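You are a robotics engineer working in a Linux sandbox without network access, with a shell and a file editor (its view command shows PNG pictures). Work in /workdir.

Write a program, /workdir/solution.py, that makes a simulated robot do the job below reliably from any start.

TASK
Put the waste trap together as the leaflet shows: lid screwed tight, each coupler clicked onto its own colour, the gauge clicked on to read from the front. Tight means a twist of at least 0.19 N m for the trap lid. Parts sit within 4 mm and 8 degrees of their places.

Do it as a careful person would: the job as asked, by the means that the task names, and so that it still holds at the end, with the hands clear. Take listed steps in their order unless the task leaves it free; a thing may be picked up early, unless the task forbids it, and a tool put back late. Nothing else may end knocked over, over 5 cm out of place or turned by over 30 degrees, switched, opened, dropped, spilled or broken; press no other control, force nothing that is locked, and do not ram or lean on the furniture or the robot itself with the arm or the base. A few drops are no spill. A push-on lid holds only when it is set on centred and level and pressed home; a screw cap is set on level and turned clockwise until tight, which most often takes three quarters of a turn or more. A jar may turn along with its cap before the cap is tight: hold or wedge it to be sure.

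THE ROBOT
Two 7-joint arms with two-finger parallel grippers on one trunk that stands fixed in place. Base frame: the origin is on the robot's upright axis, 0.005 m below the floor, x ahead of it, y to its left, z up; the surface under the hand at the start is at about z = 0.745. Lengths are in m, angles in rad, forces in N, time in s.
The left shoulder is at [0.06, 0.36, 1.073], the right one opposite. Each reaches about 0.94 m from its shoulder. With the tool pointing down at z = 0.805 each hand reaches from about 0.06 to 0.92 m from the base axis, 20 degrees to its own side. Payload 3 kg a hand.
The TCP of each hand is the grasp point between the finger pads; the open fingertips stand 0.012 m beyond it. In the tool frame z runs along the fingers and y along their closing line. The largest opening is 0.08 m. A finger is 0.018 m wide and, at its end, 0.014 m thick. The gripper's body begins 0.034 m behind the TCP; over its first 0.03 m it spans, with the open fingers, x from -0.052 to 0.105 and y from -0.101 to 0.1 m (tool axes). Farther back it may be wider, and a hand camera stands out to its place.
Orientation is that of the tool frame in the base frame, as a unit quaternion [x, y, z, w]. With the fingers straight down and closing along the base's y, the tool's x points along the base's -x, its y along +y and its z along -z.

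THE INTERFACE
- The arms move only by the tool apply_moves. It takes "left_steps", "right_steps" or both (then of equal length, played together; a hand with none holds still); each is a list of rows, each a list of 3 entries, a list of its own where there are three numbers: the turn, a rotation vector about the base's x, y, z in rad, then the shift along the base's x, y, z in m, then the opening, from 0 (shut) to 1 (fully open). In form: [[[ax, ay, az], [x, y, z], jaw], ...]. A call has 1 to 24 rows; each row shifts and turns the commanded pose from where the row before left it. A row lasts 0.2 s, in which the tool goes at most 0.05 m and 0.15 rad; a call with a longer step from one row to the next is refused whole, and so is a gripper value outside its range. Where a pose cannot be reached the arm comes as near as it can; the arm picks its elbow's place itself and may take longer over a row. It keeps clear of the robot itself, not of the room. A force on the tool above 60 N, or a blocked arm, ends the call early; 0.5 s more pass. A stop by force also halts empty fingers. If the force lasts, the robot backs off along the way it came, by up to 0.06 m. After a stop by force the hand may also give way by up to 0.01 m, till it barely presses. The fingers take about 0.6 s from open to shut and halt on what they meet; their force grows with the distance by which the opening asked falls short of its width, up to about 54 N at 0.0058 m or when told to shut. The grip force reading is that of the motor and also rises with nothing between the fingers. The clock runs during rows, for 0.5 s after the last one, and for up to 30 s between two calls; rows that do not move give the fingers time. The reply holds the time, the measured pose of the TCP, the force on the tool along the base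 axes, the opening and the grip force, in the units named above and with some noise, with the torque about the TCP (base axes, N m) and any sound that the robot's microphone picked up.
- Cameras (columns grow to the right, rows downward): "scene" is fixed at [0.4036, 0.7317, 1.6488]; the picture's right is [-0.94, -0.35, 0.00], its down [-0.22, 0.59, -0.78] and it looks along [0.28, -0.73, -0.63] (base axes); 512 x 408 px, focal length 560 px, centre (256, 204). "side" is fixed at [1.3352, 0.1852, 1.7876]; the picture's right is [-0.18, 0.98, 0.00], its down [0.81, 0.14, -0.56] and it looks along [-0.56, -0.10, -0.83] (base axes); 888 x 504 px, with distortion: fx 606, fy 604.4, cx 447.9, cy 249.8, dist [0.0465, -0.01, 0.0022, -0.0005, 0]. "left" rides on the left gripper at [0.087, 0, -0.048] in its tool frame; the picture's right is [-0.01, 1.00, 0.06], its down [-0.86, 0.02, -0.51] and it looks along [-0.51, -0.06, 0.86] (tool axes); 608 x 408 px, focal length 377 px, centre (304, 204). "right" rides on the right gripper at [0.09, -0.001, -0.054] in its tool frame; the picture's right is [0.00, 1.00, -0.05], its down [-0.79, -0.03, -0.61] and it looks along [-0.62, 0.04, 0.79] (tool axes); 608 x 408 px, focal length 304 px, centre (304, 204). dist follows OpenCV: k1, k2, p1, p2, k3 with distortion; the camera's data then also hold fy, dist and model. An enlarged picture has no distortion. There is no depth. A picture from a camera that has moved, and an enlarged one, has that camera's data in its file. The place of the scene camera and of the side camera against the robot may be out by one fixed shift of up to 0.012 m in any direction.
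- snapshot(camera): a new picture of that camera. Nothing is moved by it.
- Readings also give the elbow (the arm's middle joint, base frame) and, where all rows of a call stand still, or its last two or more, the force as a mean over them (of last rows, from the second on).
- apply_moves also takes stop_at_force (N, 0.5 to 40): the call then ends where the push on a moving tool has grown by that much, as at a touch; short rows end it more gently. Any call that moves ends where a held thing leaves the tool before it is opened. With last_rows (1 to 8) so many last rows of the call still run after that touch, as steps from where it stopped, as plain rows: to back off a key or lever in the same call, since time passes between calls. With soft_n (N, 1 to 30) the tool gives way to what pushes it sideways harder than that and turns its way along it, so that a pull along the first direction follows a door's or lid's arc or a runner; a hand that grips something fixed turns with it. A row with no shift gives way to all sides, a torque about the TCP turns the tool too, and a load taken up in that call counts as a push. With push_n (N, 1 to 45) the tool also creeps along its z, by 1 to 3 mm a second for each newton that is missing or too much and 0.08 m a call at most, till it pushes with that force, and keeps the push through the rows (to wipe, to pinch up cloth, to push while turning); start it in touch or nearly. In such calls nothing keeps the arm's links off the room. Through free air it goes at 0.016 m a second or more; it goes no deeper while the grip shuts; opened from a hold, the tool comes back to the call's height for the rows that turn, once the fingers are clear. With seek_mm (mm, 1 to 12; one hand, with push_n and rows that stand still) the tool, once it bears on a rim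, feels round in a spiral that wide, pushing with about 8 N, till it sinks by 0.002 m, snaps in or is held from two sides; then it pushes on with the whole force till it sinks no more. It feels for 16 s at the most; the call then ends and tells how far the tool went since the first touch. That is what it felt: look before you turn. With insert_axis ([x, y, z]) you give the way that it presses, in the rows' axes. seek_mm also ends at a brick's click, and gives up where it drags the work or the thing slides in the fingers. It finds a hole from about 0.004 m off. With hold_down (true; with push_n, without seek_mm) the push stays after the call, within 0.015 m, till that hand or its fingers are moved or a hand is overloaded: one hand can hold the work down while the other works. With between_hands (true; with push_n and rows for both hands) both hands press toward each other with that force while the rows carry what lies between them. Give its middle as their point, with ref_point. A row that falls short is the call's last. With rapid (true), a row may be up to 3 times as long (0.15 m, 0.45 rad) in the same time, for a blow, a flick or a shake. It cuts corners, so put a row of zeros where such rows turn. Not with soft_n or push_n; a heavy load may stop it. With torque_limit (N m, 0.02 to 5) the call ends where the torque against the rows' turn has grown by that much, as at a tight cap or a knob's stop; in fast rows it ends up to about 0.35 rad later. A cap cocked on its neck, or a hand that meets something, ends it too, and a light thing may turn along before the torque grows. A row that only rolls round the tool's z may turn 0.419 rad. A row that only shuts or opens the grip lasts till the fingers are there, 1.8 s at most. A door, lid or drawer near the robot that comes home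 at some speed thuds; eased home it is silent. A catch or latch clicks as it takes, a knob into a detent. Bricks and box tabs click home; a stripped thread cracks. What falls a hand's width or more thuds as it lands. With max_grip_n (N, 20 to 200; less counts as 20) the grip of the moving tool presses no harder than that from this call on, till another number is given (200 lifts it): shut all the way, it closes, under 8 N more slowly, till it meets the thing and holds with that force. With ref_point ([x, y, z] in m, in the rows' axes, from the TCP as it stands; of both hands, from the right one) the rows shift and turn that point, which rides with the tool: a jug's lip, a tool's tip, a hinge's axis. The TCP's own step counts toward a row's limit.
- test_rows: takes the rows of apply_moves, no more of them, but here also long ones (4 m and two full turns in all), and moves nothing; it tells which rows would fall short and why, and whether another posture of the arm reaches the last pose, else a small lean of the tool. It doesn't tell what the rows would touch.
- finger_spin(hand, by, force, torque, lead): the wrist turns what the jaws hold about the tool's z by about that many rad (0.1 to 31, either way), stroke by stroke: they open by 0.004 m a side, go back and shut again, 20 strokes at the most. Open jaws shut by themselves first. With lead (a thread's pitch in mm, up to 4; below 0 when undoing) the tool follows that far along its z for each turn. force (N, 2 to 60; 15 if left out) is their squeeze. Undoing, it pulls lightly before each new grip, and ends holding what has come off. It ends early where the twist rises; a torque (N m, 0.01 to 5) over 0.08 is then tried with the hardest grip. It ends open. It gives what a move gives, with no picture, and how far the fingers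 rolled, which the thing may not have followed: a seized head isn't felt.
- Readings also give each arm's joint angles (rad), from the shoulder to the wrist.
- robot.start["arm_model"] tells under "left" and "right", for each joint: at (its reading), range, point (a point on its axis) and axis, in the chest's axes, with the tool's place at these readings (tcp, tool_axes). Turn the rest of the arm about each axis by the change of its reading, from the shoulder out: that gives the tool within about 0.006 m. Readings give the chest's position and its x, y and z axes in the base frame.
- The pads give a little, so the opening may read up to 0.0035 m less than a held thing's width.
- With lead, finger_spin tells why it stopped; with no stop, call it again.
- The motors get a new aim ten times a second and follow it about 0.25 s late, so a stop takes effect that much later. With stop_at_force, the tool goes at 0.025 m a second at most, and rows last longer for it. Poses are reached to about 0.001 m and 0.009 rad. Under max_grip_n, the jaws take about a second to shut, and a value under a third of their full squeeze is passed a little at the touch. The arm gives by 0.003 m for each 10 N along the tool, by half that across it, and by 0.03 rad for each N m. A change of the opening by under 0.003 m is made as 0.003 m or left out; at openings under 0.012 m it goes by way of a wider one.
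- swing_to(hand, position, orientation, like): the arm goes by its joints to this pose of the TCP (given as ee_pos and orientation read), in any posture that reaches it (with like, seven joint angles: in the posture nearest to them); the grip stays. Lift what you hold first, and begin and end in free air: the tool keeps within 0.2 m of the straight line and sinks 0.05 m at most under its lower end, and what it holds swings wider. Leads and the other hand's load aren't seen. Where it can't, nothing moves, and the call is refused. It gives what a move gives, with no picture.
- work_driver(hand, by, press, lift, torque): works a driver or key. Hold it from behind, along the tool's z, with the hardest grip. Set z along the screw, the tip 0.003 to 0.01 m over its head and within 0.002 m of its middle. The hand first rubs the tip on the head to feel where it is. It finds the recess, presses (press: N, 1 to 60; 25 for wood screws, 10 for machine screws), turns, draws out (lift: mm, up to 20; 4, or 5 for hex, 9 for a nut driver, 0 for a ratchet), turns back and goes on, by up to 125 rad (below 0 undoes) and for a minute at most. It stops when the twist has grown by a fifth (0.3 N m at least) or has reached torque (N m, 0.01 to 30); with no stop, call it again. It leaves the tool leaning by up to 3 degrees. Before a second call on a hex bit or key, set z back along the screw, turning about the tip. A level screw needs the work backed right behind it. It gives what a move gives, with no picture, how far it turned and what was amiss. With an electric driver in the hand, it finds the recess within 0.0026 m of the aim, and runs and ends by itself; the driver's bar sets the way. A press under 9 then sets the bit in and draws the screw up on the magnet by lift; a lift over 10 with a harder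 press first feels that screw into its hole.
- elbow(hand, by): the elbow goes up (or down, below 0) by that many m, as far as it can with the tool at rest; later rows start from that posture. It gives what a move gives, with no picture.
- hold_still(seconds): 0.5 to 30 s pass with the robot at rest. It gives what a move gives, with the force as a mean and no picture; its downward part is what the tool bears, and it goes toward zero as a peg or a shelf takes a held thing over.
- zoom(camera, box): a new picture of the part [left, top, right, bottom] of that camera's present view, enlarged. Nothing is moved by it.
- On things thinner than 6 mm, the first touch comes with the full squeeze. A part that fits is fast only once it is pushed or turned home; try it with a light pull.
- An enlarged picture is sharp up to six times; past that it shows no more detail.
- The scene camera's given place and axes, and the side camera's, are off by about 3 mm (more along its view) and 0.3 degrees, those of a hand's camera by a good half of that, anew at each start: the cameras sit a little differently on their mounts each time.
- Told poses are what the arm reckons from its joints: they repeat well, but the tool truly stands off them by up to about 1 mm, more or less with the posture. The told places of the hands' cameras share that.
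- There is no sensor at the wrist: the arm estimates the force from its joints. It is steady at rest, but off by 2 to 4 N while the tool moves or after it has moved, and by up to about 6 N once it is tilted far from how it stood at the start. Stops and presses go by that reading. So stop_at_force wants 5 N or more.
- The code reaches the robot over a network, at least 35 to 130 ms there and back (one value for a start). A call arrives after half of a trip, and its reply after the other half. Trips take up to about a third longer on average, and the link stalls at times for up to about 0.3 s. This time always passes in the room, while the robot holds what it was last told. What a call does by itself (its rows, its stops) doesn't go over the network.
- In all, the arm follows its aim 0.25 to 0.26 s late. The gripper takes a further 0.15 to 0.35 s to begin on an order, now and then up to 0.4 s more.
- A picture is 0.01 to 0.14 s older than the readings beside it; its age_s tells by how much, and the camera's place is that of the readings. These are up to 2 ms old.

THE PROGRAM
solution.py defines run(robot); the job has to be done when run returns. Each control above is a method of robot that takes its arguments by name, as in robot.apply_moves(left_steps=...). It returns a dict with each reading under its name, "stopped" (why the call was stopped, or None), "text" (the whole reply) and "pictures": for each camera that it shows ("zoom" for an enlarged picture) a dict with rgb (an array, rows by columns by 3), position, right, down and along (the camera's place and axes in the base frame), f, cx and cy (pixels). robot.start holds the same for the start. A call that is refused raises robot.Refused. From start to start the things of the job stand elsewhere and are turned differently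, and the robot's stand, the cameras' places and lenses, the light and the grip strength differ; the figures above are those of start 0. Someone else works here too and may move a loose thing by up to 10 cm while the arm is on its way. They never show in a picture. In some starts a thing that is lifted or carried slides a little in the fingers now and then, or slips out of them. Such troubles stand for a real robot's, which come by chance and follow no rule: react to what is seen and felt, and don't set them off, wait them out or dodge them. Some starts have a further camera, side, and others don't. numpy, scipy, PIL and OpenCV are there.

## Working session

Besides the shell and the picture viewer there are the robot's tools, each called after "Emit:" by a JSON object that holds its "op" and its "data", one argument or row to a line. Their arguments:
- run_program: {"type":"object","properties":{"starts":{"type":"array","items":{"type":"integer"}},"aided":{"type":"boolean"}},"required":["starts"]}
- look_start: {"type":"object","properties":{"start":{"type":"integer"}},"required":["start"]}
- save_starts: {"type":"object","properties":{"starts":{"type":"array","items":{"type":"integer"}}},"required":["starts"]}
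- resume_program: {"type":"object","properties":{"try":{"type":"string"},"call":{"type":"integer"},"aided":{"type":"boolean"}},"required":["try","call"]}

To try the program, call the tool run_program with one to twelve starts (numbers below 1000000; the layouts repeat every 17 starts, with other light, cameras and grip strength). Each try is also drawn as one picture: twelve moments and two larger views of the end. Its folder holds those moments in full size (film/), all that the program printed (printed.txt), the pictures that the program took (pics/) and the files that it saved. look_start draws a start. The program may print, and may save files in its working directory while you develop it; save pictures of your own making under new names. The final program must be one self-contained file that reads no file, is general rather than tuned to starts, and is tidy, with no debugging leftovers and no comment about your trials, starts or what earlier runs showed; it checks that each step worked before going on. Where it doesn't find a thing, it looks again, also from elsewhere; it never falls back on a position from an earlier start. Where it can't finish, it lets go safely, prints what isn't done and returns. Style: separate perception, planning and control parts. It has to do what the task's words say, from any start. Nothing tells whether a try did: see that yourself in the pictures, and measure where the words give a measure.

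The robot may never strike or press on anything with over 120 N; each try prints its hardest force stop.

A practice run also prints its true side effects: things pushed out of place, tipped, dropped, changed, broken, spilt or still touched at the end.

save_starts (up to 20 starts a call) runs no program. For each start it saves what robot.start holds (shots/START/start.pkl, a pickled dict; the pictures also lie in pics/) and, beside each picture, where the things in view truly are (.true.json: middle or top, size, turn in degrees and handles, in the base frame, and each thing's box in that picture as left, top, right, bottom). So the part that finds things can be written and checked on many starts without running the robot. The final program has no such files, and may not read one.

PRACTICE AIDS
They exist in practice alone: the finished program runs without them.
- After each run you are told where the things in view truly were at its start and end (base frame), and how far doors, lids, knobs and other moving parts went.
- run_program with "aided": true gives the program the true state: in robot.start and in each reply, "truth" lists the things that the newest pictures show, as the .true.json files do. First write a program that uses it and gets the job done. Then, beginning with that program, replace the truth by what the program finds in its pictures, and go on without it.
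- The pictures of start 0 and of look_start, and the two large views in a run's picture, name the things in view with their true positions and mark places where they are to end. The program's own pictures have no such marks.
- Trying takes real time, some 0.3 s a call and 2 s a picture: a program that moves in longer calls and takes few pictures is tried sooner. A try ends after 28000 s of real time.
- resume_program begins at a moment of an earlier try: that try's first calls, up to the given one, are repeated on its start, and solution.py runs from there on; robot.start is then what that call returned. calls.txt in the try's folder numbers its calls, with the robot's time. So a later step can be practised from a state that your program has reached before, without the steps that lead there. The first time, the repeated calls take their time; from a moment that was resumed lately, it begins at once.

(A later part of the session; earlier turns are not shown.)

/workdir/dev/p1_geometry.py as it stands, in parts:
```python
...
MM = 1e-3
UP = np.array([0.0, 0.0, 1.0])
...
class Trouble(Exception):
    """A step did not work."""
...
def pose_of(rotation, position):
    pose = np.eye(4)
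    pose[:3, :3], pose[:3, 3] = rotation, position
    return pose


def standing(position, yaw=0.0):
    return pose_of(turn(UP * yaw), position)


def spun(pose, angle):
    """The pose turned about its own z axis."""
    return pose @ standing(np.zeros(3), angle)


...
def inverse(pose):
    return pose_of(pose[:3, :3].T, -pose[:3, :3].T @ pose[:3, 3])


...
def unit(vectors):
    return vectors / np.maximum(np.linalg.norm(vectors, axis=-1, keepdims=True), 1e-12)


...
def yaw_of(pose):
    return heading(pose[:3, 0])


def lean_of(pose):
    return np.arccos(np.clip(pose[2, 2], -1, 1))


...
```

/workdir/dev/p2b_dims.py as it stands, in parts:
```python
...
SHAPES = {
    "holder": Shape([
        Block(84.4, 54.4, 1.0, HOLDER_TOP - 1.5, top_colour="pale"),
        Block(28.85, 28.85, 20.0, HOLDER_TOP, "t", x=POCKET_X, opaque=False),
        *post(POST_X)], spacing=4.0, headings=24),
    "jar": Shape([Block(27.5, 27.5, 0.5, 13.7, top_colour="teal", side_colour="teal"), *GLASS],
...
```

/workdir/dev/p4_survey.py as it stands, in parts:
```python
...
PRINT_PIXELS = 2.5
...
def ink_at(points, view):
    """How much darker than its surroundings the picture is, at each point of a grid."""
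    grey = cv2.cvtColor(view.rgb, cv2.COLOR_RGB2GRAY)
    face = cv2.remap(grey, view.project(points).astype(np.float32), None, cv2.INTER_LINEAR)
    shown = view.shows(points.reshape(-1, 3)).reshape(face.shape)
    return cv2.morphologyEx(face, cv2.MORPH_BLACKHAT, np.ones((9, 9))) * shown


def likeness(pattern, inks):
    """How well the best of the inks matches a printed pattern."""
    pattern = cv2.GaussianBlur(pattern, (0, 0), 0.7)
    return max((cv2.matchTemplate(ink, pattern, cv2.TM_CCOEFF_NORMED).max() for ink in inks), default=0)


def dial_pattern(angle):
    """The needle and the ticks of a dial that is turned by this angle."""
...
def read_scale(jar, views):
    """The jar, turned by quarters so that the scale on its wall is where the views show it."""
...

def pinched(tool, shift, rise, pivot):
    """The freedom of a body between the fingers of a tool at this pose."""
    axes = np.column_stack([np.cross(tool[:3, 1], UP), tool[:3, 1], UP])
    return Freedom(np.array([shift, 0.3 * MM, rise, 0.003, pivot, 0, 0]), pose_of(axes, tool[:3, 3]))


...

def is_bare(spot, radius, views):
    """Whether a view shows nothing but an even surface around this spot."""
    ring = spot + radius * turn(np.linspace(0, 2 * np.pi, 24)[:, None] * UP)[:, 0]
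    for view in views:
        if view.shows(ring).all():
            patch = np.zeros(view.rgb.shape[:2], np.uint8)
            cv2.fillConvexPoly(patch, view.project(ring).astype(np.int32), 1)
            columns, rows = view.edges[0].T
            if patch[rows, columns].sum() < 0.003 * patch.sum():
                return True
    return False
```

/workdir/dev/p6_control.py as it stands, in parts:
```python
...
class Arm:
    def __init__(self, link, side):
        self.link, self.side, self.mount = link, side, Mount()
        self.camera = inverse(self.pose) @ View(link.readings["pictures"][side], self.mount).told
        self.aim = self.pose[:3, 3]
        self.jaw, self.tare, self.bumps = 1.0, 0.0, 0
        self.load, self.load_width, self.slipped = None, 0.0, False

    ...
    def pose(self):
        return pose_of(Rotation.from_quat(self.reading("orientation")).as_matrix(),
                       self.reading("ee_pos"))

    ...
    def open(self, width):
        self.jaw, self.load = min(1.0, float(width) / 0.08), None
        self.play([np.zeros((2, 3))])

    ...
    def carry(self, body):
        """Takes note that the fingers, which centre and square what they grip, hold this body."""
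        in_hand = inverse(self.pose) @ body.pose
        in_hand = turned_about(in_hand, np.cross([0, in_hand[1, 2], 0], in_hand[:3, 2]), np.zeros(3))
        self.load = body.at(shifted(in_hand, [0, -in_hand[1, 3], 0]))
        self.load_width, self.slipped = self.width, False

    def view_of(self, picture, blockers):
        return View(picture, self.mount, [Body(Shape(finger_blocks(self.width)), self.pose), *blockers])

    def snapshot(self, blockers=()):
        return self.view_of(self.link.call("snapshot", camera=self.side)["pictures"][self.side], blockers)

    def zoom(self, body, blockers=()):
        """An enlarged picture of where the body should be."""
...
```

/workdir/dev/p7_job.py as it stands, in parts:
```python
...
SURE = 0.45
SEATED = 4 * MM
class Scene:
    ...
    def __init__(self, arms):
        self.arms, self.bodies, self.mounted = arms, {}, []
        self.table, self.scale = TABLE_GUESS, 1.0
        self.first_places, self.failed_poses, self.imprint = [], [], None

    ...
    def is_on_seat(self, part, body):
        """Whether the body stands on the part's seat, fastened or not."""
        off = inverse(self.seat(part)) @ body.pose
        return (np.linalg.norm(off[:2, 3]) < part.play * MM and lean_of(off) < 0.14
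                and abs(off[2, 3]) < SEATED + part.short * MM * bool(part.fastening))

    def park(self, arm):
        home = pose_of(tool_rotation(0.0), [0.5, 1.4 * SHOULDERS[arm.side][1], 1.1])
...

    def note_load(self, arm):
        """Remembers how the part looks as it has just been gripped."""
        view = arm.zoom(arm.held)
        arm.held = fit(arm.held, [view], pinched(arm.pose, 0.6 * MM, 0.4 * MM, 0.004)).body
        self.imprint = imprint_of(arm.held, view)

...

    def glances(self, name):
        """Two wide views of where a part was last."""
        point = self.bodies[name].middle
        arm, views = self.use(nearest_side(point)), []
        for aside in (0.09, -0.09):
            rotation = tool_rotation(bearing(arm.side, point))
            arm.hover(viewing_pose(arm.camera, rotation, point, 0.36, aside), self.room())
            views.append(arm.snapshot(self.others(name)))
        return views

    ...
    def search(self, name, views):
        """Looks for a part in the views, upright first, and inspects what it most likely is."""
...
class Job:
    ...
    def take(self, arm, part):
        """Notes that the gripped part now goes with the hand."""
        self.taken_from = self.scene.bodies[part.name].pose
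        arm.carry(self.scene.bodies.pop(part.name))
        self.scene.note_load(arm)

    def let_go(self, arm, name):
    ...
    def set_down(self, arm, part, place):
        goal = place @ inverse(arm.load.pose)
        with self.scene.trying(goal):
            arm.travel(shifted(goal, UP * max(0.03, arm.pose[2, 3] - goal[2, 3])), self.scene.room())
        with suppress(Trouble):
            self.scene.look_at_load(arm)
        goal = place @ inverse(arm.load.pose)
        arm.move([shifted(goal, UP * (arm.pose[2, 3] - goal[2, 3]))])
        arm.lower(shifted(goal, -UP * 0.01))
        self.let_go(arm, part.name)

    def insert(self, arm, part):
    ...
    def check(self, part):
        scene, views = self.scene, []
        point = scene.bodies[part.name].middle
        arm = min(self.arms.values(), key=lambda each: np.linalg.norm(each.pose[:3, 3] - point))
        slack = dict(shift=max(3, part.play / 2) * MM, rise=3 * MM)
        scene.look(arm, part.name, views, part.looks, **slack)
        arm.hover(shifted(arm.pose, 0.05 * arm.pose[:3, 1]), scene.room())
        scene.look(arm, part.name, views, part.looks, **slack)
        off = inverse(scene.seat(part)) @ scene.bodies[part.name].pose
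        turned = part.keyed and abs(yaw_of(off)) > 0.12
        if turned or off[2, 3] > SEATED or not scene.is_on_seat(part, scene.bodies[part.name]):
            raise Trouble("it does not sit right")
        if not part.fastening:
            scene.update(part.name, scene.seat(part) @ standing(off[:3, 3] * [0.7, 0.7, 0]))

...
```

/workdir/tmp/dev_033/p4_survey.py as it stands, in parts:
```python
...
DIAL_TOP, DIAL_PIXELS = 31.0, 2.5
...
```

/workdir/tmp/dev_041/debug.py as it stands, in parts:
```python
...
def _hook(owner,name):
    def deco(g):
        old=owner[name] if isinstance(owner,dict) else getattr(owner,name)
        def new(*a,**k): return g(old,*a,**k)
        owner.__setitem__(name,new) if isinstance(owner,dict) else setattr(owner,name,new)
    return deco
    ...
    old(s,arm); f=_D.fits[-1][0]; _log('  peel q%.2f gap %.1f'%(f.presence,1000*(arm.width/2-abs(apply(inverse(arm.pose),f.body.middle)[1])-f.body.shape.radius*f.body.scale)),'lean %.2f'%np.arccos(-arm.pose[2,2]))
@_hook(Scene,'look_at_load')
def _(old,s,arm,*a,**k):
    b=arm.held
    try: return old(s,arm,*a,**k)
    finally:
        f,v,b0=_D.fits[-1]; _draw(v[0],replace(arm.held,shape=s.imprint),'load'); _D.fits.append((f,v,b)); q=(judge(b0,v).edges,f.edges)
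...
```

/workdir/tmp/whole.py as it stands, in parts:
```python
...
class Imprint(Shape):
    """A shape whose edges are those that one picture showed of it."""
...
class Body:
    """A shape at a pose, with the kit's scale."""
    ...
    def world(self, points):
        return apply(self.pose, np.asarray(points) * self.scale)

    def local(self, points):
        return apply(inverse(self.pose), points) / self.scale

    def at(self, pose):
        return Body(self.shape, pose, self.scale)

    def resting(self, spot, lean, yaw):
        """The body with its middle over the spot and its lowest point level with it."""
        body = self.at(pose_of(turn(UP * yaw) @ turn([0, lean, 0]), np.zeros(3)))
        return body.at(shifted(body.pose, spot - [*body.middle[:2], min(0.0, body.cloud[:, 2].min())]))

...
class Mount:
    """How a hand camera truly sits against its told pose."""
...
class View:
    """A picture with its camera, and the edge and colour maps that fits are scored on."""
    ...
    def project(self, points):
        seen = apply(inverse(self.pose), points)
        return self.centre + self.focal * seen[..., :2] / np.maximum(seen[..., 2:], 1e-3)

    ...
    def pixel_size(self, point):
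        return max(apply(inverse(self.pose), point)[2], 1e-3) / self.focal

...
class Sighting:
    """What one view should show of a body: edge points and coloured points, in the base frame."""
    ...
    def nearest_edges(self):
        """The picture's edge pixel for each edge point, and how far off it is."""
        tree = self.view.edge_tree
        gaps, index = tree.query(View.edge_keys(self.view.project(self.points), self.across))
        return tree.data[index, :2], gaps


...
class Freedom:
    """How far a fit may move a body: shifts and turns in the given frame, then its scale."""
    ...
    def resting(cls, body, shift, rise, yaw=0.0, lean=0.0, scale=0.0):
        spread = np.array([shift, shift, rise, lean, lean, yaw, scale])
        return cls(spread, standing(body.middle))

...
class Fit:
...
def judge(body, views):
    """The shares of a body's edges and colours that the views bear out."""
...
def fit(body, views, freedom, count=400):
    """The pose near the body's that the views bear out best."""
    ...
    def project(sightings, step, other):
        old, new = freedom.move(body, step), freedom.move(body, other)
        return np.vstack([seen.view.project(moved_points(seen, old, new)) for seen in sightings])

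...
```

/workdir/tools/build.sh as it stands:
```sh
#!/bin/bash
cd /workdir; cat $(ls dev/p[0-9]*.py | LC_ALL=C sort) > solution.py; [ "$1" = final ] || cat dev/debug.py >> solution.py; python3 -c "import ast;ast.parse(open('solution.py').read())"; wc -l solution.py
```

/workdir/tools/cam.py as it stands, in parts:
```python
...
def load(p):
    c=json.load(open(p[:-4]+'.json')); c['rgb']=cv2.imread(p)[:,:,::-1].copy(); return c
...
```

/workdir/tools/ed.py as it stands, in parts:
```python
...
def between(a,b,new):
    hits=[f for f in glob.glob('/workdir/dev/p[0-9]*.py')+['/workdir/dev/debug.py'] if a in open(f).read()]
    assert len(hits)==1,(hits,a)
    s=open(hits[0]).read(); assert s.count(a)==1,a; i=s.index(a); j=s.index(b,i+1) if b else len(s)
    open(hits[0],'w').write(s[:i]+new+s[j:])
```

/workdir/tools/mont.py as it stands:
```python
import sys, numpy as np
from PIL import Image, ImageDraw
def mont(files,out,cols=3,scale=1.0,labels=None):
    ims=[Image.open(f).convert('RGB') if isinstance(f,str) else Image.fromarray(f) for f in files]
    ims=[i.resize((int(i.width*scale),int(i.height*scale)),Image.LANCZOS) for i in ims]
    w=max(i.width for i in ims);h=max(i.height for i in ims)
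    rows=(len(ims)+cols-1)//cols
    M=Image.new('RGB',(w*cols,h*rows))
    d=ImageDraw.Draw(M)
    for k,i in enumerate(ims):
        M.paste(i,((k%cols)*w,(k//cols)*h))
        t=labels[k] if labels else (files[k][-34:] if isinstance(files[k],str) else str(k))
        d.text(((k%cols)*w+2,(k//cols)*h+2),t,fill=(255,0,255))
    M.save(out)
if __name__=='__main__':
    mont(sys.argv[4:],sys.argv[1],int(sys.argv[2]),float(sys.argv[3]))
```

View /workdir/tmp/m.png

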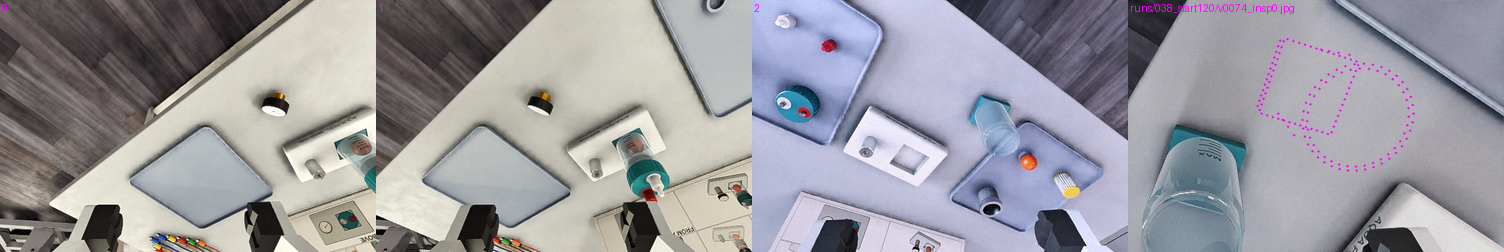

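```bash
cd /workdir; cat > tmp/g1.py <<'E'
import glob,re,cv2,numpy as np,json,pickle
out=[]
for d in sorted(glob.glob('runs/038_*')+glob.glob('runs/044_*')):
    calls=[l.split() for l in open(d+'/calls.txt') if l[0].isdigit()]
    zc=[int(c[0]) for c in calls if c[3]=='zoom']
    zs=sorted(glob.glob(d+'/pics/*_zoom.png'),key=lambda f:int(f.split('/')[-1].split('_')[0]))
    print(d,len(zc),len(zs))
    if len(zc)!=len(zs): continue
    m=dict(zip(zc,zs))
    for l in open(d+'/log.txt'):
        if 'load q' in l and 'gauge' in l and 'lean 5' not in l:
            n=int(l.split()[0]); dy=float(re.search(r'dy(\S+)',l).group(1))
            out.append((d,n,m[n],dy,[m[k] for k in zc if k<n][-6:]))
pickle.dump(out,open('tmp/g1.pkl','wb'))
for o in out: print(o[:4])
E
python3 tmp/g1.py
```

```text
runs/038_start104 132 132
runs/038_start112 114 114
runs/038_start117 121 121
runs/038_start118 134 134
runs/038_start119 114 114
runs/038_start120 145 145
runs/038_start121 121 121
runs/038_start122 111 111
runs/038_start123 114 114
runs/038_start124 114 114
runs/038_start125 105 105
runs/038_start127 261 261
runs/044_start123 222 222
runs/044_start301 129 129
runs/044_start303 145 145
runs/044_start305 139 139
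runs/044_start307 126 126
runs/044_start310 142 142
('runs/038_start104', 375, 'runs/038_start104/pics/416_zoom.png', 0.4)
('runs/038_start104', 410, 'runs/038_start104/pics/453_zoom.png', -0.2)
('runs/038_start112', 326, 'runs/038_start112/pics/366_zoom.png', -0.1)
('runs/038_start112', 360, 'runs/038_start112/pics/402_zoom.png', 0.1)
('runs/038_start117', 336, 'runs/038_start117/pics/375_zoom.png', 0.0)
('runs/038_start117', 370, 'runs/038_start117/pics/411_zoom.png', 0.1)
('runs/038_start118', 411, 'runs/038_start118/pics/454_zoom.png', 0.4)
('runs/038_start118', 446, 'runs/038_start118/pics/491_zoom.png', -0.1)
('runs/038_start119', 348, 'runs/038_start119/pics/387_zoom.png', -0.3)
('runs/038_start120', 435, 'runs/038_start120/pics/478_zoom.png', 0.4)
('runs/038_start121', 343, 'runs/038_start121/pics/384_zoom.png', -3.8)
('runs/038_start121', 377, 'runs/038_start121/pics/420_zoom.png', -0.7)
('runs/038_start122', 344, 'runs/038_start122/pics/384_zoom.png', -0.4)
('runs/038_start123', 357, 'runs/038_start123/pics/397_zoom.png', 0.7)
('runs/038_start123', 392, 'runs/038_start123/pics/434_zoom.png', 0.1)
('runs/038_start124', 371, 'runs/038_start124/pics/412_zoom.png', 0.5)
('runs/038_start125', 321, 'runs/038_start125/pics/361_zoom.png', -0.5)
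('runs/038_start127', 297, 'runs/038_start127/pics/335_zoom.png', 0.5)
('runs/044_start123', 355, 'runs/044_start123/pics/397_zoom.png', 0.8)
('runs/044_start123', 390, 'runs/044_start123/pics/433_zoom.png', -6.8)
('runs/044_start301', 416, 'runs/044_start301/pics/460_zoom.png', 0.3)
('runs/044_start303', 461, 'runs/044_start303/pics/506_zoom.png', -0.3)
('runs/044_start305', 396, 'runs/044_start305/pics/439_zoom.png', -0.1)
('runs/044_start305', 439, 'runs/044_start305/pics/484_zoom.png', -0.3)
('runs/044_start307', 400, 'runs/044_start307/pics/443_zoom.png', 0.1)
('runs/044_start310', 419, 'runs/044_start310/pics/465_zoom.png', 0.8)
('runs/044_start310', 454, 'runs/044_start310/pics/501_zoom.png', 0.6)
```

```bash
cd /workdir; cat > tmp/g2.py <<'E'
import pickle,sys
sys.path.insert(0,'tools')
from mont import mont
o=pickle.load(open('tmp/g1.pkl','rb'))
a=[x for x in o if x[3] in(-6.8,-3.8)]
fs=[]
for x in a:
    fs+=([x[4][-5],x[4][-4]] if x[3]==-6.8 else x[4][-2:])+[x[2]]
fs+=[o[i][2] for i in (1,3,5,8,9,21)]
mont(fs,'tmp/m.png',4,0.6)
E
python3 tmp/g2.py
```

```text
(no output)
```

View /workdir/tmp/m.png

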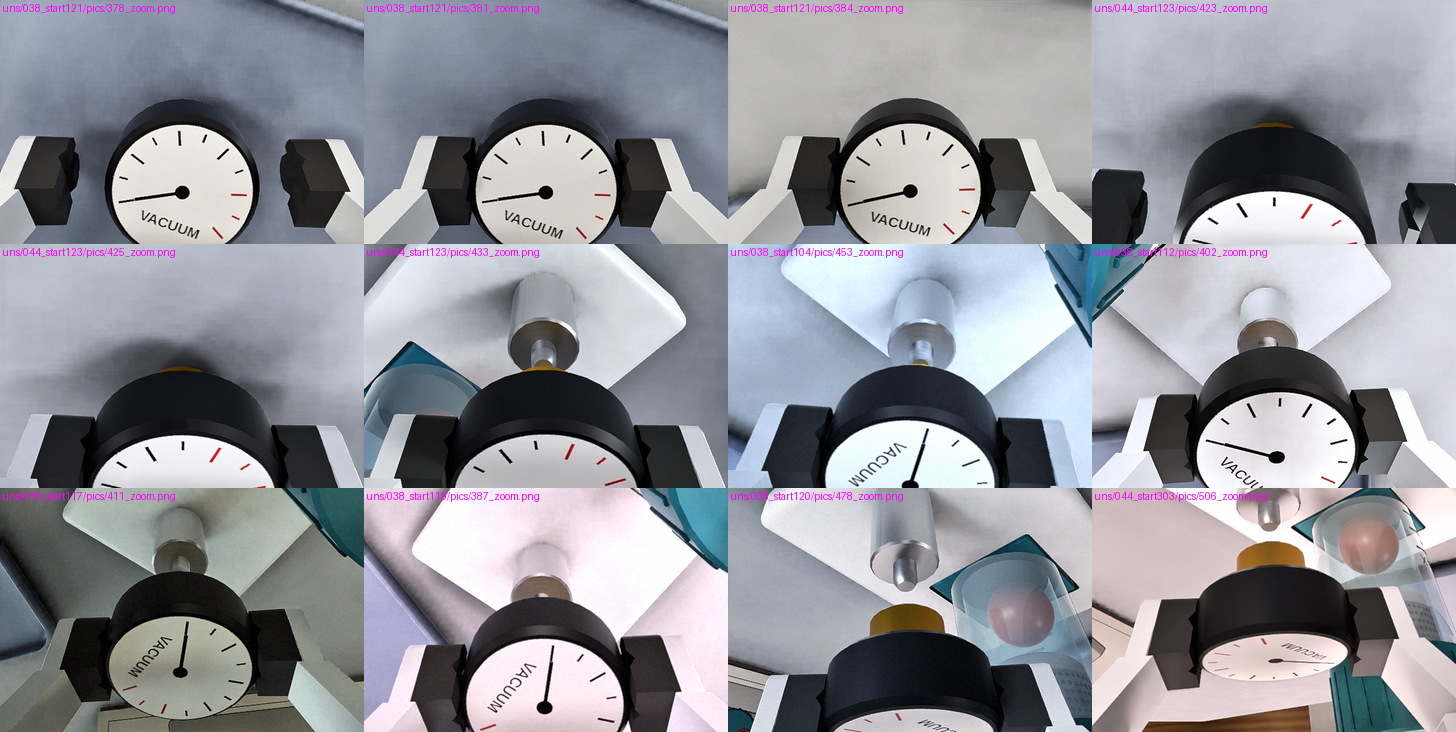

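```bash
cd /workdir; grep -h "load q.* \(jar\|lid\) " runs/0{33,38,44}_*/log.txt | grep -o "\(jar\|lid\).*dy[-0-9.]*" | sed 's/ .*dy/ /' | sort | awk '{a[$1]=a[$1]" "$2} END{for(k in a) print k, a[k]}'
```

```text
jar  -0.0 -0.1 -0.1 -0.1 -0.2 -0.2 -0.2 -0.2 -0.2 -0.4 -0.4 -0.5 -0.6 -0.7 -0.8 -2.8 0.1 0.3 0.3 0.4 1.4 3.2 90.1
lid  -0.1 -0.2 -0.2 -0.3 -0.3 -0.3 -0.5 -0.6 -0.6 0.0 0.0 0.0 0.1 0.1 0.2 0.4 0.4 0.5 0.5 0.6
```

```bash
cd /workdir; cp -r dev tmp/dev_044; cat > tmp/e1.py <<'E'
import sys; sys.path.insert(0,'/workdir/tools'); from ed import *
between('def read_dial(gauge, views):','def read_scale(jar, views):','''def dial_ink(gauge, view):
    x, y = np.meshgrid(*[np.arange(-51, 52) / PRINT_PIXELS] * 2)
    face = gauge.world(np.stack([x, y, np.full(x.shape, DIAL_TOP)], -1) * MM)
    return ink_at(face, view) * (np.hypot(x, y) < 17)


def read_dial(gauge, views):
    """The gauge, turned about its axis so that its dial lies as the views show it."""
    inks = [dial_ink(gauge, view) for view in views]
    best, angle = max((likeness(dial_pattern(angle), inks), angle)
                      for angle in np.radians(np.arange(0, 360, 0.5)))
    return gauge.at(spun(gauge.pose, angle)) if best > 0.25 else gauge


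def follow_dial(gauge, view, earlier_ink):
    """The gauge, turned about its axis by as much as its dial has since an earlier picture."""
    def match(body):
        return likeness(earlier_ink[5:-5, 5:-5], [dial_ink(body, view)])

    best = max((gauge.at(spun(gauge.pose, angle)) for angle in np.linspace(-0.3, 0.3, 61)), key=match)
    return best if match(best) > max(0.4, match(gauge) + 0.03) else gauge


''')
E
python3 tmp/e1.py; cat tools/ed.py; grep -n "def read_scale" -B3 dev/p4_survey.py
cat > tmp/g3.py <<'E'
import sys,json,re
sys.path.insert(0,'tools')
from lib import *
from PIL import Image
o=pickle.load(open('tmp/g1.pkl','rb'))
def V(f):
    j=json.load(open(f.replace('.png','.json'))); j['rgb']=np.array(Image.open(f).convert('RGB')); return View(j,Mount())
ims=[]
for d,n,f,dy,prev in o:
    L=open(d+'/log.txt').read().split('\n'); s=float(re.search(r's(\d\.\d\d\d)',[l for l in L if 'calib' in l][0]).group(1))
    nc=[int(l.split()[0]) for l in L if ' close ' in l and int(l.split()[0])<n][-1]
    calls=[l.split() for l in open(d+'/calls.txt') if l[0].isdigit()]
    k=len([c for c in calls if c[3]=='zoom' and nc<int(c[0])<n])
    a,b=V(prev[-k]),V(f)
    best=None
    for row in (250,330,400):
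      for dist in (0.085,0.1,0.115):
        ray=a.pose[:3,:3]@unit(np.array([*((np.array([304,row])-a.centre)/a.focal),1]))
        g=Body(SHAPES['gauge'],standing(a.eye+ray*dist-UP*0.025),s)
        r=fit(g,[a],Freedom.resting(g,6*MM,6*MM),400); r=fit(r.body,[a],Freedom.resting(r.body,3*MM,3*MM),400)
        if best is None or r.quality>best.quality: best=r
    g=best.body; ink=dial_ink(g,a)
    g2=g.at(b.pose@inverse(a.pose)@g.pose)
    an=np.linspace(-0.3,0.3,61); sc=np.array([likeness(ink[5:-5,5:-5],[dial_ink(g2.at(spun(g2.pose,x)),b)]) for x in an])
    print(d[5:],n,'q%.2f'%best.quality,'true %.1f est %.1f  best %.2f zero %.2f  3deg off %.2f'%(-dy,np.degrees(an[sc.argmax()]),sc.max(),sc[30],sc[np.abs(an-an[sc.argmax()])>0.05].max()))
    ims+= [np.dstack([np.clip(ink*2.,0,255).astype(np.uint8),np.clip(dial_ink(g2,b)*2.,0,255).astype(np.uint8),0*ink])]
mont(ims,'tmp/m.png',9,1.5)
E
python3 tmp/g3.py
```

```text
import glob
def rep(old,new,count=1):
    hits=[f for f in glob.glob('/workdir/dev/p[0-9]*.py')+['/workdir/dev/debug.py'] if old in open(f).read()]
    assert len(hits)==1,(hits,old[:60])
    s=open(hits[0]).read(); assert s.count(old)==count,(s.count(old),old[:60])
    open(hits[0],'w').write(s.replace(old,new))
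def between(a,b,new):
    hits=[f for f in glob.glob('/workdir/dev/p[0-9]*.py')+['/workdir/dev/debug.py'] if a in open(f).read()]
    assert len(hits)==1,(hits,a)
    s=open(hits[0]).read(); assert s.count(a)==1,a; i=s.index(a); j=s.index(b,i+1) if b else len(s)
    open(hits[0],'w').write(s[:i]+new+s[j:])
111-    return best if match(best) > max(0.4, match(gauge) + 0.03) else gauge
112-
113-
114:def read_scale(jar, views):
038_start104 375 q0.95 true -0.4 est 0.0  best 0.95 zero 0.95  3deg off 0.66
038_start104 410 q0.91 true 0.2 est 0.0  best 0.93 zero 0.93  3deg off 0.77
038_start112 326 q0.97 true 0.1 est 0.0  best 0.93 zero 0.93  3deg off 0.75
038_start112 360 q0.95 true -0.1 est 0.0  best 0.93 zero 0.93  3deg off 0.71
038_start117 336 q0.95 true -0.0 est 0.0  best 0.93 zero 0.93  3deg off 0.73
038_start117 370 q0.89 true -0.1 est 0.0  best 0.93 zero 0.93  3deg off 0.66
038_start118 411 q0.95 true -0.4 est 0.0  best 0.95 zero 0.95  3deg off 0.67
038_start118 446 q0.95 true 0.1 est 0.0  best 0.92 zero 0.92  3deg off 0.58
038_start119 348 q0.95 true 0.3 est 0.0  best 0.95 zero 0.95  3deg off 0.76
038_start120 435 q0.86 true -0.4 est 0.0  best 0.92 zero 0.92  3deg off 0.78
038_start121 343 q0.93 true 3.8 est 4.6  best 0.91 zero 0.59  3deg off 0.65
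038_start121 377 q0.90 true 0.7 est 0.0  best 0.94 zero 0.94  3deg off 0.72
038_start122 344 q0.94 true 0.4 est 0.0  best 0.95 zero 0.95  3deg off 0.80
038_start123 357 q0.92 true -0.7 est 0.0  best 0.95 zero 0.95  3deg off 0.73
038_start123 392 q0.94 true -0.1 est 0.0  best 0.93 zero 0.93  3deg off 0.78
038_start124 371 q0.88 true -0.5 est 0.0  best 0.96 zero 0.96  3deg off 0.77
038_start125 321 q0.83 true 0.5 est 0.0  best 0.93 zero 0.93  3deg off 0.84
038_start127 297 q0.91 true -0.5 est 0.0  best 0.97 zero 0.97  3deg off 0.76
044_start123 355 q0.88 true -0.8 est 0.0  best 0.95 zero 0.95  3deg off 0.75
044_start123 390 q0.89 true 6.8 est 6.3  best 0.79 zero 0.54  3deg off 0.71
044_start301 416 q0.91 true -0.3 est 0.0  best 0.95 zero 0.95  3deg off 0.72
044_start303 461 q0.86 true 0.3 est 0.0  best 0.96 zero 0.96  3deg off 0.74
044_start305 396 q0.92 true 0.1 est 0.0  best 0.95 zero 0.95  3deg off 0.68
044_start305 439 q0.93 true 0.3 est 0.0  best 0.94 zero 0.94  3deg off 0.65
044_start307 400 q0.88 true -0.1 est 0.0  best 0.96 zero 0.96  3deg off 0.74
044_start310 419 q0.89 true -0.8 est 0.0  best 0.96 zero 0.96  3deg off 0.77
044_start310 454 q0.90 true -0.6 est 0.0  best 0.94 zero 0.94  3deg off 0.64
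```

View /workdir/tmp/m.png

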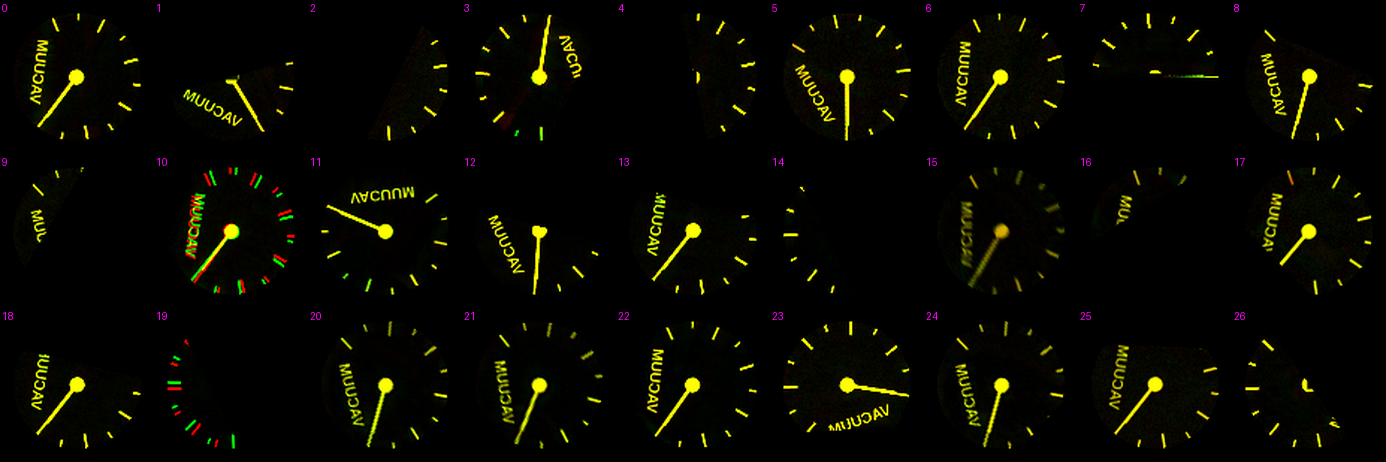

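```bash
cd /workdir; cat > tmp/e2.py <<'E'
import sys; sys.path.insert(0,'/workdir/tools'); from ed import *
between('def pinched(tool, shift, rise, pivot):','def is_bare(','''def pinched(tool, shift, rise, pivot, spin=0.0):
    """The freedom of a body between the fingers of a tool at this pose."""
    axes = np.column_stack([np.cross(tool[:3, 1], UP), tool[:3, 1], UP])
    spread = np.array([shift, 0.3 * MM, rise, 0.003, pivot, spin, 0])
    return Freedom(spread, pose_of(axes, tool[:3, 3]))


def imprint_of(body, view):
    """The body's shape, with its edges just where the view shows them."""
    seen = Sighting(body, view)
    pixels, gaps = seen.nearest_edges()
    across = ((pixels - view.project(seen.points)) * seen.normals).sum(1)
    sizes = np.array([view.pixel_size(point) for point in seen.points])
    points = seen.points + (across * sizes)[:, None] * seen.normals @ view.pose[:3, :2].T
    clear = gaps * seen.pixel < 1.5 * MM
    return Imprint(body.shape, body.local(points[clear]), seen.tangents[clear])


class GripWatch:
    """How a part looked when it had just been gripped, to tell later how it has slid since."""

    def __init__(self, body, tool, view):
        self.body = fit(body, [view], pinched(tool, 0.6 * MM, 0.4 * MM, 0.004)).body
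        self.imprint = imprint_of(self.body, view)
        self.dial = dial_ink(self.body, view) if body.shape is SHAPES["gauge"] else None

    def follow(self, body, tool, view):
        """The held body as this view shows it."""
        expected, spin = replace(body, shape=self.imprint), 0.05 * (body.shape.headings > 1)
        still = judge(expected, [view])
        slid = fit(expected, [view], pinched(tool, 3 * MM, 5 * MM, 0.1, spin), 1200)
        if max(still.edges, slid.edges) < 0.8 * SURE:
            raise Trouble("it does not sit in the fingers as expected")
        if slid.edges > still.edges + 0.1:
            body = body.at(slid.body.pose)
        return body if self.dial is None else follow_dial(body, view, self.dial)


''')
between('    def note_load(self, arm):','    def glances(','')
rep("self.first_places, self.failed_poses, self.imprint = [], [], None","self.first_places, self.failed_poses = [], []")
rep('''        arm.carry(self.scene.bodies.pop(part.name))
        self.scene.note_load(arm)
''','''        arm.carry(self.scene.bodies.pop(part.name))
''')
rep("self.scene.look_at_load(arm)","arm.look_at_load()")
rep("scene.look_at_load(arm)","arm.look_at_load()")
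rep('''        self.load_width, self.slipped = self.width, False

''','''        self.load_width, self.slipped = self.width, False
        self.watch = GripWatch(self.held, self.pose, self.zoom(self.held))
        self.held = self.watch.body

    def look_at_load(self):
        """Finds out whether the load has slid in the fingers, and by how much."""
        self.held = self.watch.follow(self.held, self.pose, self.zoom(self.held))

''')
rep("self.load, self.load_width, self.slipped = None, 0.0, False","self.load, self.load_width, self.watch, self.slipped = None, 0.0, None, False")
rep('''        return (np.linalg.norm(off[:2, 3]) < part.play * MM and lean_of(off) < 0.14
                and abs(off[2, 3]) < SEATED + part.short * MM * bool(part.fastening))
''','''        return (np.linalg.norm(off[:2, 3]) < part.play * MM and lean_of(off) < 0.14
                and abs(off[2, 3]) < SEATED + part.short * MM * bool(part.fastening)
                and not (part.keyed and abs(yaw_of(off)) > 0.12))
''')
rep('''        turned = part.keyed and abs(yaw_of(off)) > 0.12
        if turned or off[2, 3]''','''        if off[2, 3]''')
rep('''@_hook(Scene,'look_at_load')
def _(old,s,arm,*a,**k):
    b=arm.held
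    try: return old(s,arm,*a,**k)
''','''@_hook(Arm,'look_at_load')
def _(old,arm):
    b=arm.held; s=arm.watch
    try: return old(arm)
''')
E
python3 tmp/e2.py; tools/build.sh; cat tmp/exp_head.py; grep -n "zoom" runs/044_start123/calls.txt | sed -n 112,130p
```

```text
2125 solution.py

def _job(robot):
    np.set_printoptions(precision=1, suppress=True)
    pics={s:robot.snapshot(camera=s)['pictures'][s] for s in SIDES}
    robot.start['pictures']=pics
    return Job(robot)
def _tell(robot,arm,tag,name='hose coupler'):
    r=robot.zoom(camera=arm.side,box=[204,100,404,234]); p=arm.pose[:3,3]
    r2=robot.snapshot(camera=arm.side)
    t=min((t for t in r2['truth'] if t['name']==name),key=lambda t:np.linalg.norm(p-t['centre']))
    l=[t for t in r2['truth'] if t['name']=='trap lid'][0]
    print(tag,'F%.0f z%.1f'%(arm.push,p[2]*1000),(np.array(t['centre'])-l['centre'])*1000,t['tilt'],'lid %.1f'%(1000*l['centre'][2]),l['tilt'],arm.link.sounds); arm.link.sounds.clear()
378:378 624.2 s zoom
380:380 628.0 s zoom
382:382 631.6 s zoom
385:385 638.8 s zoom
387:387 641.0 s zoom
389:389 643.5 s zoom
390:390 643.9 s zoom
399:399 659.0 s zoom
406:406 673.5 s zoom
408:408 676.1 s zoom
410:410 678.8 s zoom
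412:412 682.6 s zoom
415:415 690.1 s zoom
417:417 692.9 s zoom
419:419 695.5 s zoom
421:421 699.3 s zoom
425:425 714.3 s zoom
427:427 717.2 s zoom
429:429 719.9 s zoom
```

```bash
cd /workdir; awk 'length>100{print FILENAME":"FNR": "$0}' dev/p[0-9]*.py | sed 's/^dev.//' ; python3 -m pyflakes --version; python3 -m pylint --version; python3 -m black --version; python3 -m ruff --version
```

```text
p2_models.py:147:                 hidden |= np.maximum(np.maximum(enter, low), 0) < np.minimum(np.minimum(leave, high), 1)
p2b_dims.py:16: GLASS = [Drum(JAR_RADIUS, 14.0, 80.0, "s", opaque=False), Drum(25.2, 80.0, 100.0, "t", opaque=False),
p2b_dims.py:68:     short: float = 0.0      # the last stretch to its seat, over which it falls, is screwed or clicks
p3_perception.py:28:         return body.at(shifted(body.pose, spot - [*body.middle[:2], min(0.0, body.cloud[:, 2].min())]))
p3_perception.py:110:         no_halo = steep > 0.27 * cv2.dilate(steep, cv2.getStructuringElement(cv2.MORPH_ELLIPSE, (11, 11)))
p3_perception.py:349:         slopes = np.column_stack([(middles(state + 0.01 * axis) - here) / 0.01 for axis in np.eye(13)])
p3_perception.py:350:         state += np.linalg.solve(slopes.T @ slopes + np.eye(13), slopes.T @ (targets - here) - state)
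p4_survey.py:31:             chance = seen.edge_agreement(seen.points + grid[thinned(grid), None], 1.5 * pitch).mean()
p4_survey.py:78:     return max((cv2.matchTemplate(ink, pattern, cv2.TM_CCOEFF_NORMED).max() for ink in inks), default=0)
p4_survey.py:110:     best = max((gauge.at(spun(gauge.pose, angle)) for angle in np.linspace(-0.3, 0.3, 61)), key=match)
p4_survey.py:117:     wall = np.stack([JAR_RADIUS * np.sin(arc / JAR_RADIUS), -JAR_RADIUS * np.cos(arc / JAR_RADIUS), z], -1)
p4_survey.py:121:     scores = [likeness(pattern, [ink_at(each.world(wall * MM), view) for view in views]) for each in turns]
p4_survey.py:126:     """The lid, turned about its axis so that its red and white ports are where the views show them."""
p4_survey.py:129:     rings = [lid.world(Drum(8.0, 0, 0, x=x).rim(LID_TOP, 1.0)[:, :3] * MM) for x in (-PORT_X, PORT_X)]
p4_survey.py:133:         red, white = (view.sample(view.rgb[None], 0, view.project(ring[shown])) + 10.0 for ring in rings)
p4_survey.py:142:         freedom = Freedom.resting(guess, shift, rise, 0.05 * has_heading, lean, 0.005 * (len(views) > 1))
p5_planning.py:15: GRIPS = np.array([[pose_of(tool_rotation(spin, tilt), np.zeros(3)) for spin in SPINS] for tilt in TILTS])
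p5_planning.py:22:     return np.arccos(np.clip((first ** 2 + second ** 2 - opposite ** 2) / (2 * first * second), -1, 1))
p5_planning.py:34:         self.bend = np.arccos(along @ self.wrist / self.span) - corner(FOREARM, self.span, UPPER_ARM)
p5_planning.py:134:     count = 1 + int(max(np.hypot(swing, np.linalg.norm(rest)) / 0.13, np.linalg.norm(shift) / 0.035))
p5_planning.py:135:     path = [within_reach(side, pose_of(turn(UP * swing * share) @ turn(rest * share) @ start[:3, :3],
p5_planning.py:150:     for index, (roll, tilt) in enumerate(itertools.product(np.linspace(-1.6, 1.6, 9), (-0.35, 0, 0.3))):
p5_planning.py:158:         chosen.append(max(poses, key=lambda pose: min(np.linalg.norm(pose - other) for other in chosen)))
p5_planning.py:199:                             + 2 * (1 + pose[2, 2]) + 0.3 * max(0.0, -pose[2, 0]) + 3 * abs(pose[2, 1]))
p5_planning.py:206:     return pose_costs(side, grasps_on(part, body), part, body, room, slant) + part.catches * squareness
p5_planning.py:250:             transfers.append(replace(first, cost=first.cost + second.cost, stopover=standing(spot, yaw)))
p5_planning.py:258:         poses = [(body.resting(spot, lean + tip, yaw).pose, onward + 4 * tip) for tip in (0, 0.14, 0.26, 0.36)]
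p5_planning.py:264:         return cheapest(join(side, taking[side], putting, False, pose) for side, pose, putting in ends)
p5_planning.py:309:              for x, y in itertools.product(*(np.arange(low, high, 0.015) for low, high in WORK_AREA))
p6_control.py:10:     """The calls to the robot, its newest readings, and whether a push fit was last heard going home."""
p6_control.py:118:         """Goes over everything to the goal: by the joints where a straight way may twist the arm."""
p6_control.py:134:         self.travel(shifted(goal, UP * max(0.0, 0.015 - room.headroom(apply(goal, self.bulk)))), room)
p6_control.py:157:         """Lowers the load, feeling for the way past each rim; tells whether it got near the goal."""
p6_control.py:196:         in_hand = turned_about(in_hand, np.cross([0, in_hand[1, 2], 0], in_hand[:3, 2]), np.zeros(3))
p6_control.py:207:         return View(picture, self.mount, [Body(Shape(finger_blocks(self.width)), self.pose), *blockers])
p6_control.py:210:         return self.view_of(self.link.call("snapshot", camera=self.side)["pictures"][self.side], blockers)
p6_control.py:221:         return self.view_of(self.link.call("zoom", camera=self.side, box=box)["pictures"]["zoom"], blockers)
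p7_job.py:193:             for found in sorted(finds, key=lambda each: 0.02 * lean_of(each.body.pose) - each.quality)[:3]:
p7_job.py:240:         body, seat, room = scene.bodies[part.name], scene.seat(part, part.short), scene.room(part.name)
p7_job.py:253:         """Lowers the open fingers to a grasp, or to just above a tray's rim that is in their way."""
p7_job.py:303:             if found.presence < SURE or arm.width / 2 - aside > lid.shape.radius * lid.scale + 3 * MM:
p7_job.py:311:             arm.travel(shifted(goal, UP * max(0.03, arm.pose[2, 3] - goal[2, 3])), self.scene.room())
p7_job.py:322:         seat = plan_put(arm.side, arm.pose, part, arm.load, scene.seat(part, part.short), scene.room())
p7_job.py:358:         top, body = replace(part, girth=part.crown[0], tips=part.crown[1]), self.scene.bodies[part.name]
p7_job.py:374:         stopped = arm.follow([shifted(turned_about(pose, -UP * each, axis), -UP * THREAD_PITCH * each / 2 / np.pi)
p7_job.py:483:         body, seat = scene.bodies[part.name], scene.seat(part, part.short / 2 * bool(part.fastening))
p7_job.py:485:             seated = Body(SHAPES[part.looks or part.name], standing(seat[:3, 3], yaw_of(body.pose)), body.scale)
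p7_job.py:491:         """Does one step of the leaflet, and starts it anew from how things stand if it goes wrong."""
p7_job.py:498:                 if self.is_fast(part) or scene.is_on_seat(part, scene.bodies[part.name]) or self.bring(part):
python3.13: No module named pyflakes
python3.13: No module named pylint
python3.13: No module named black
python3.13: No module named ruff
```

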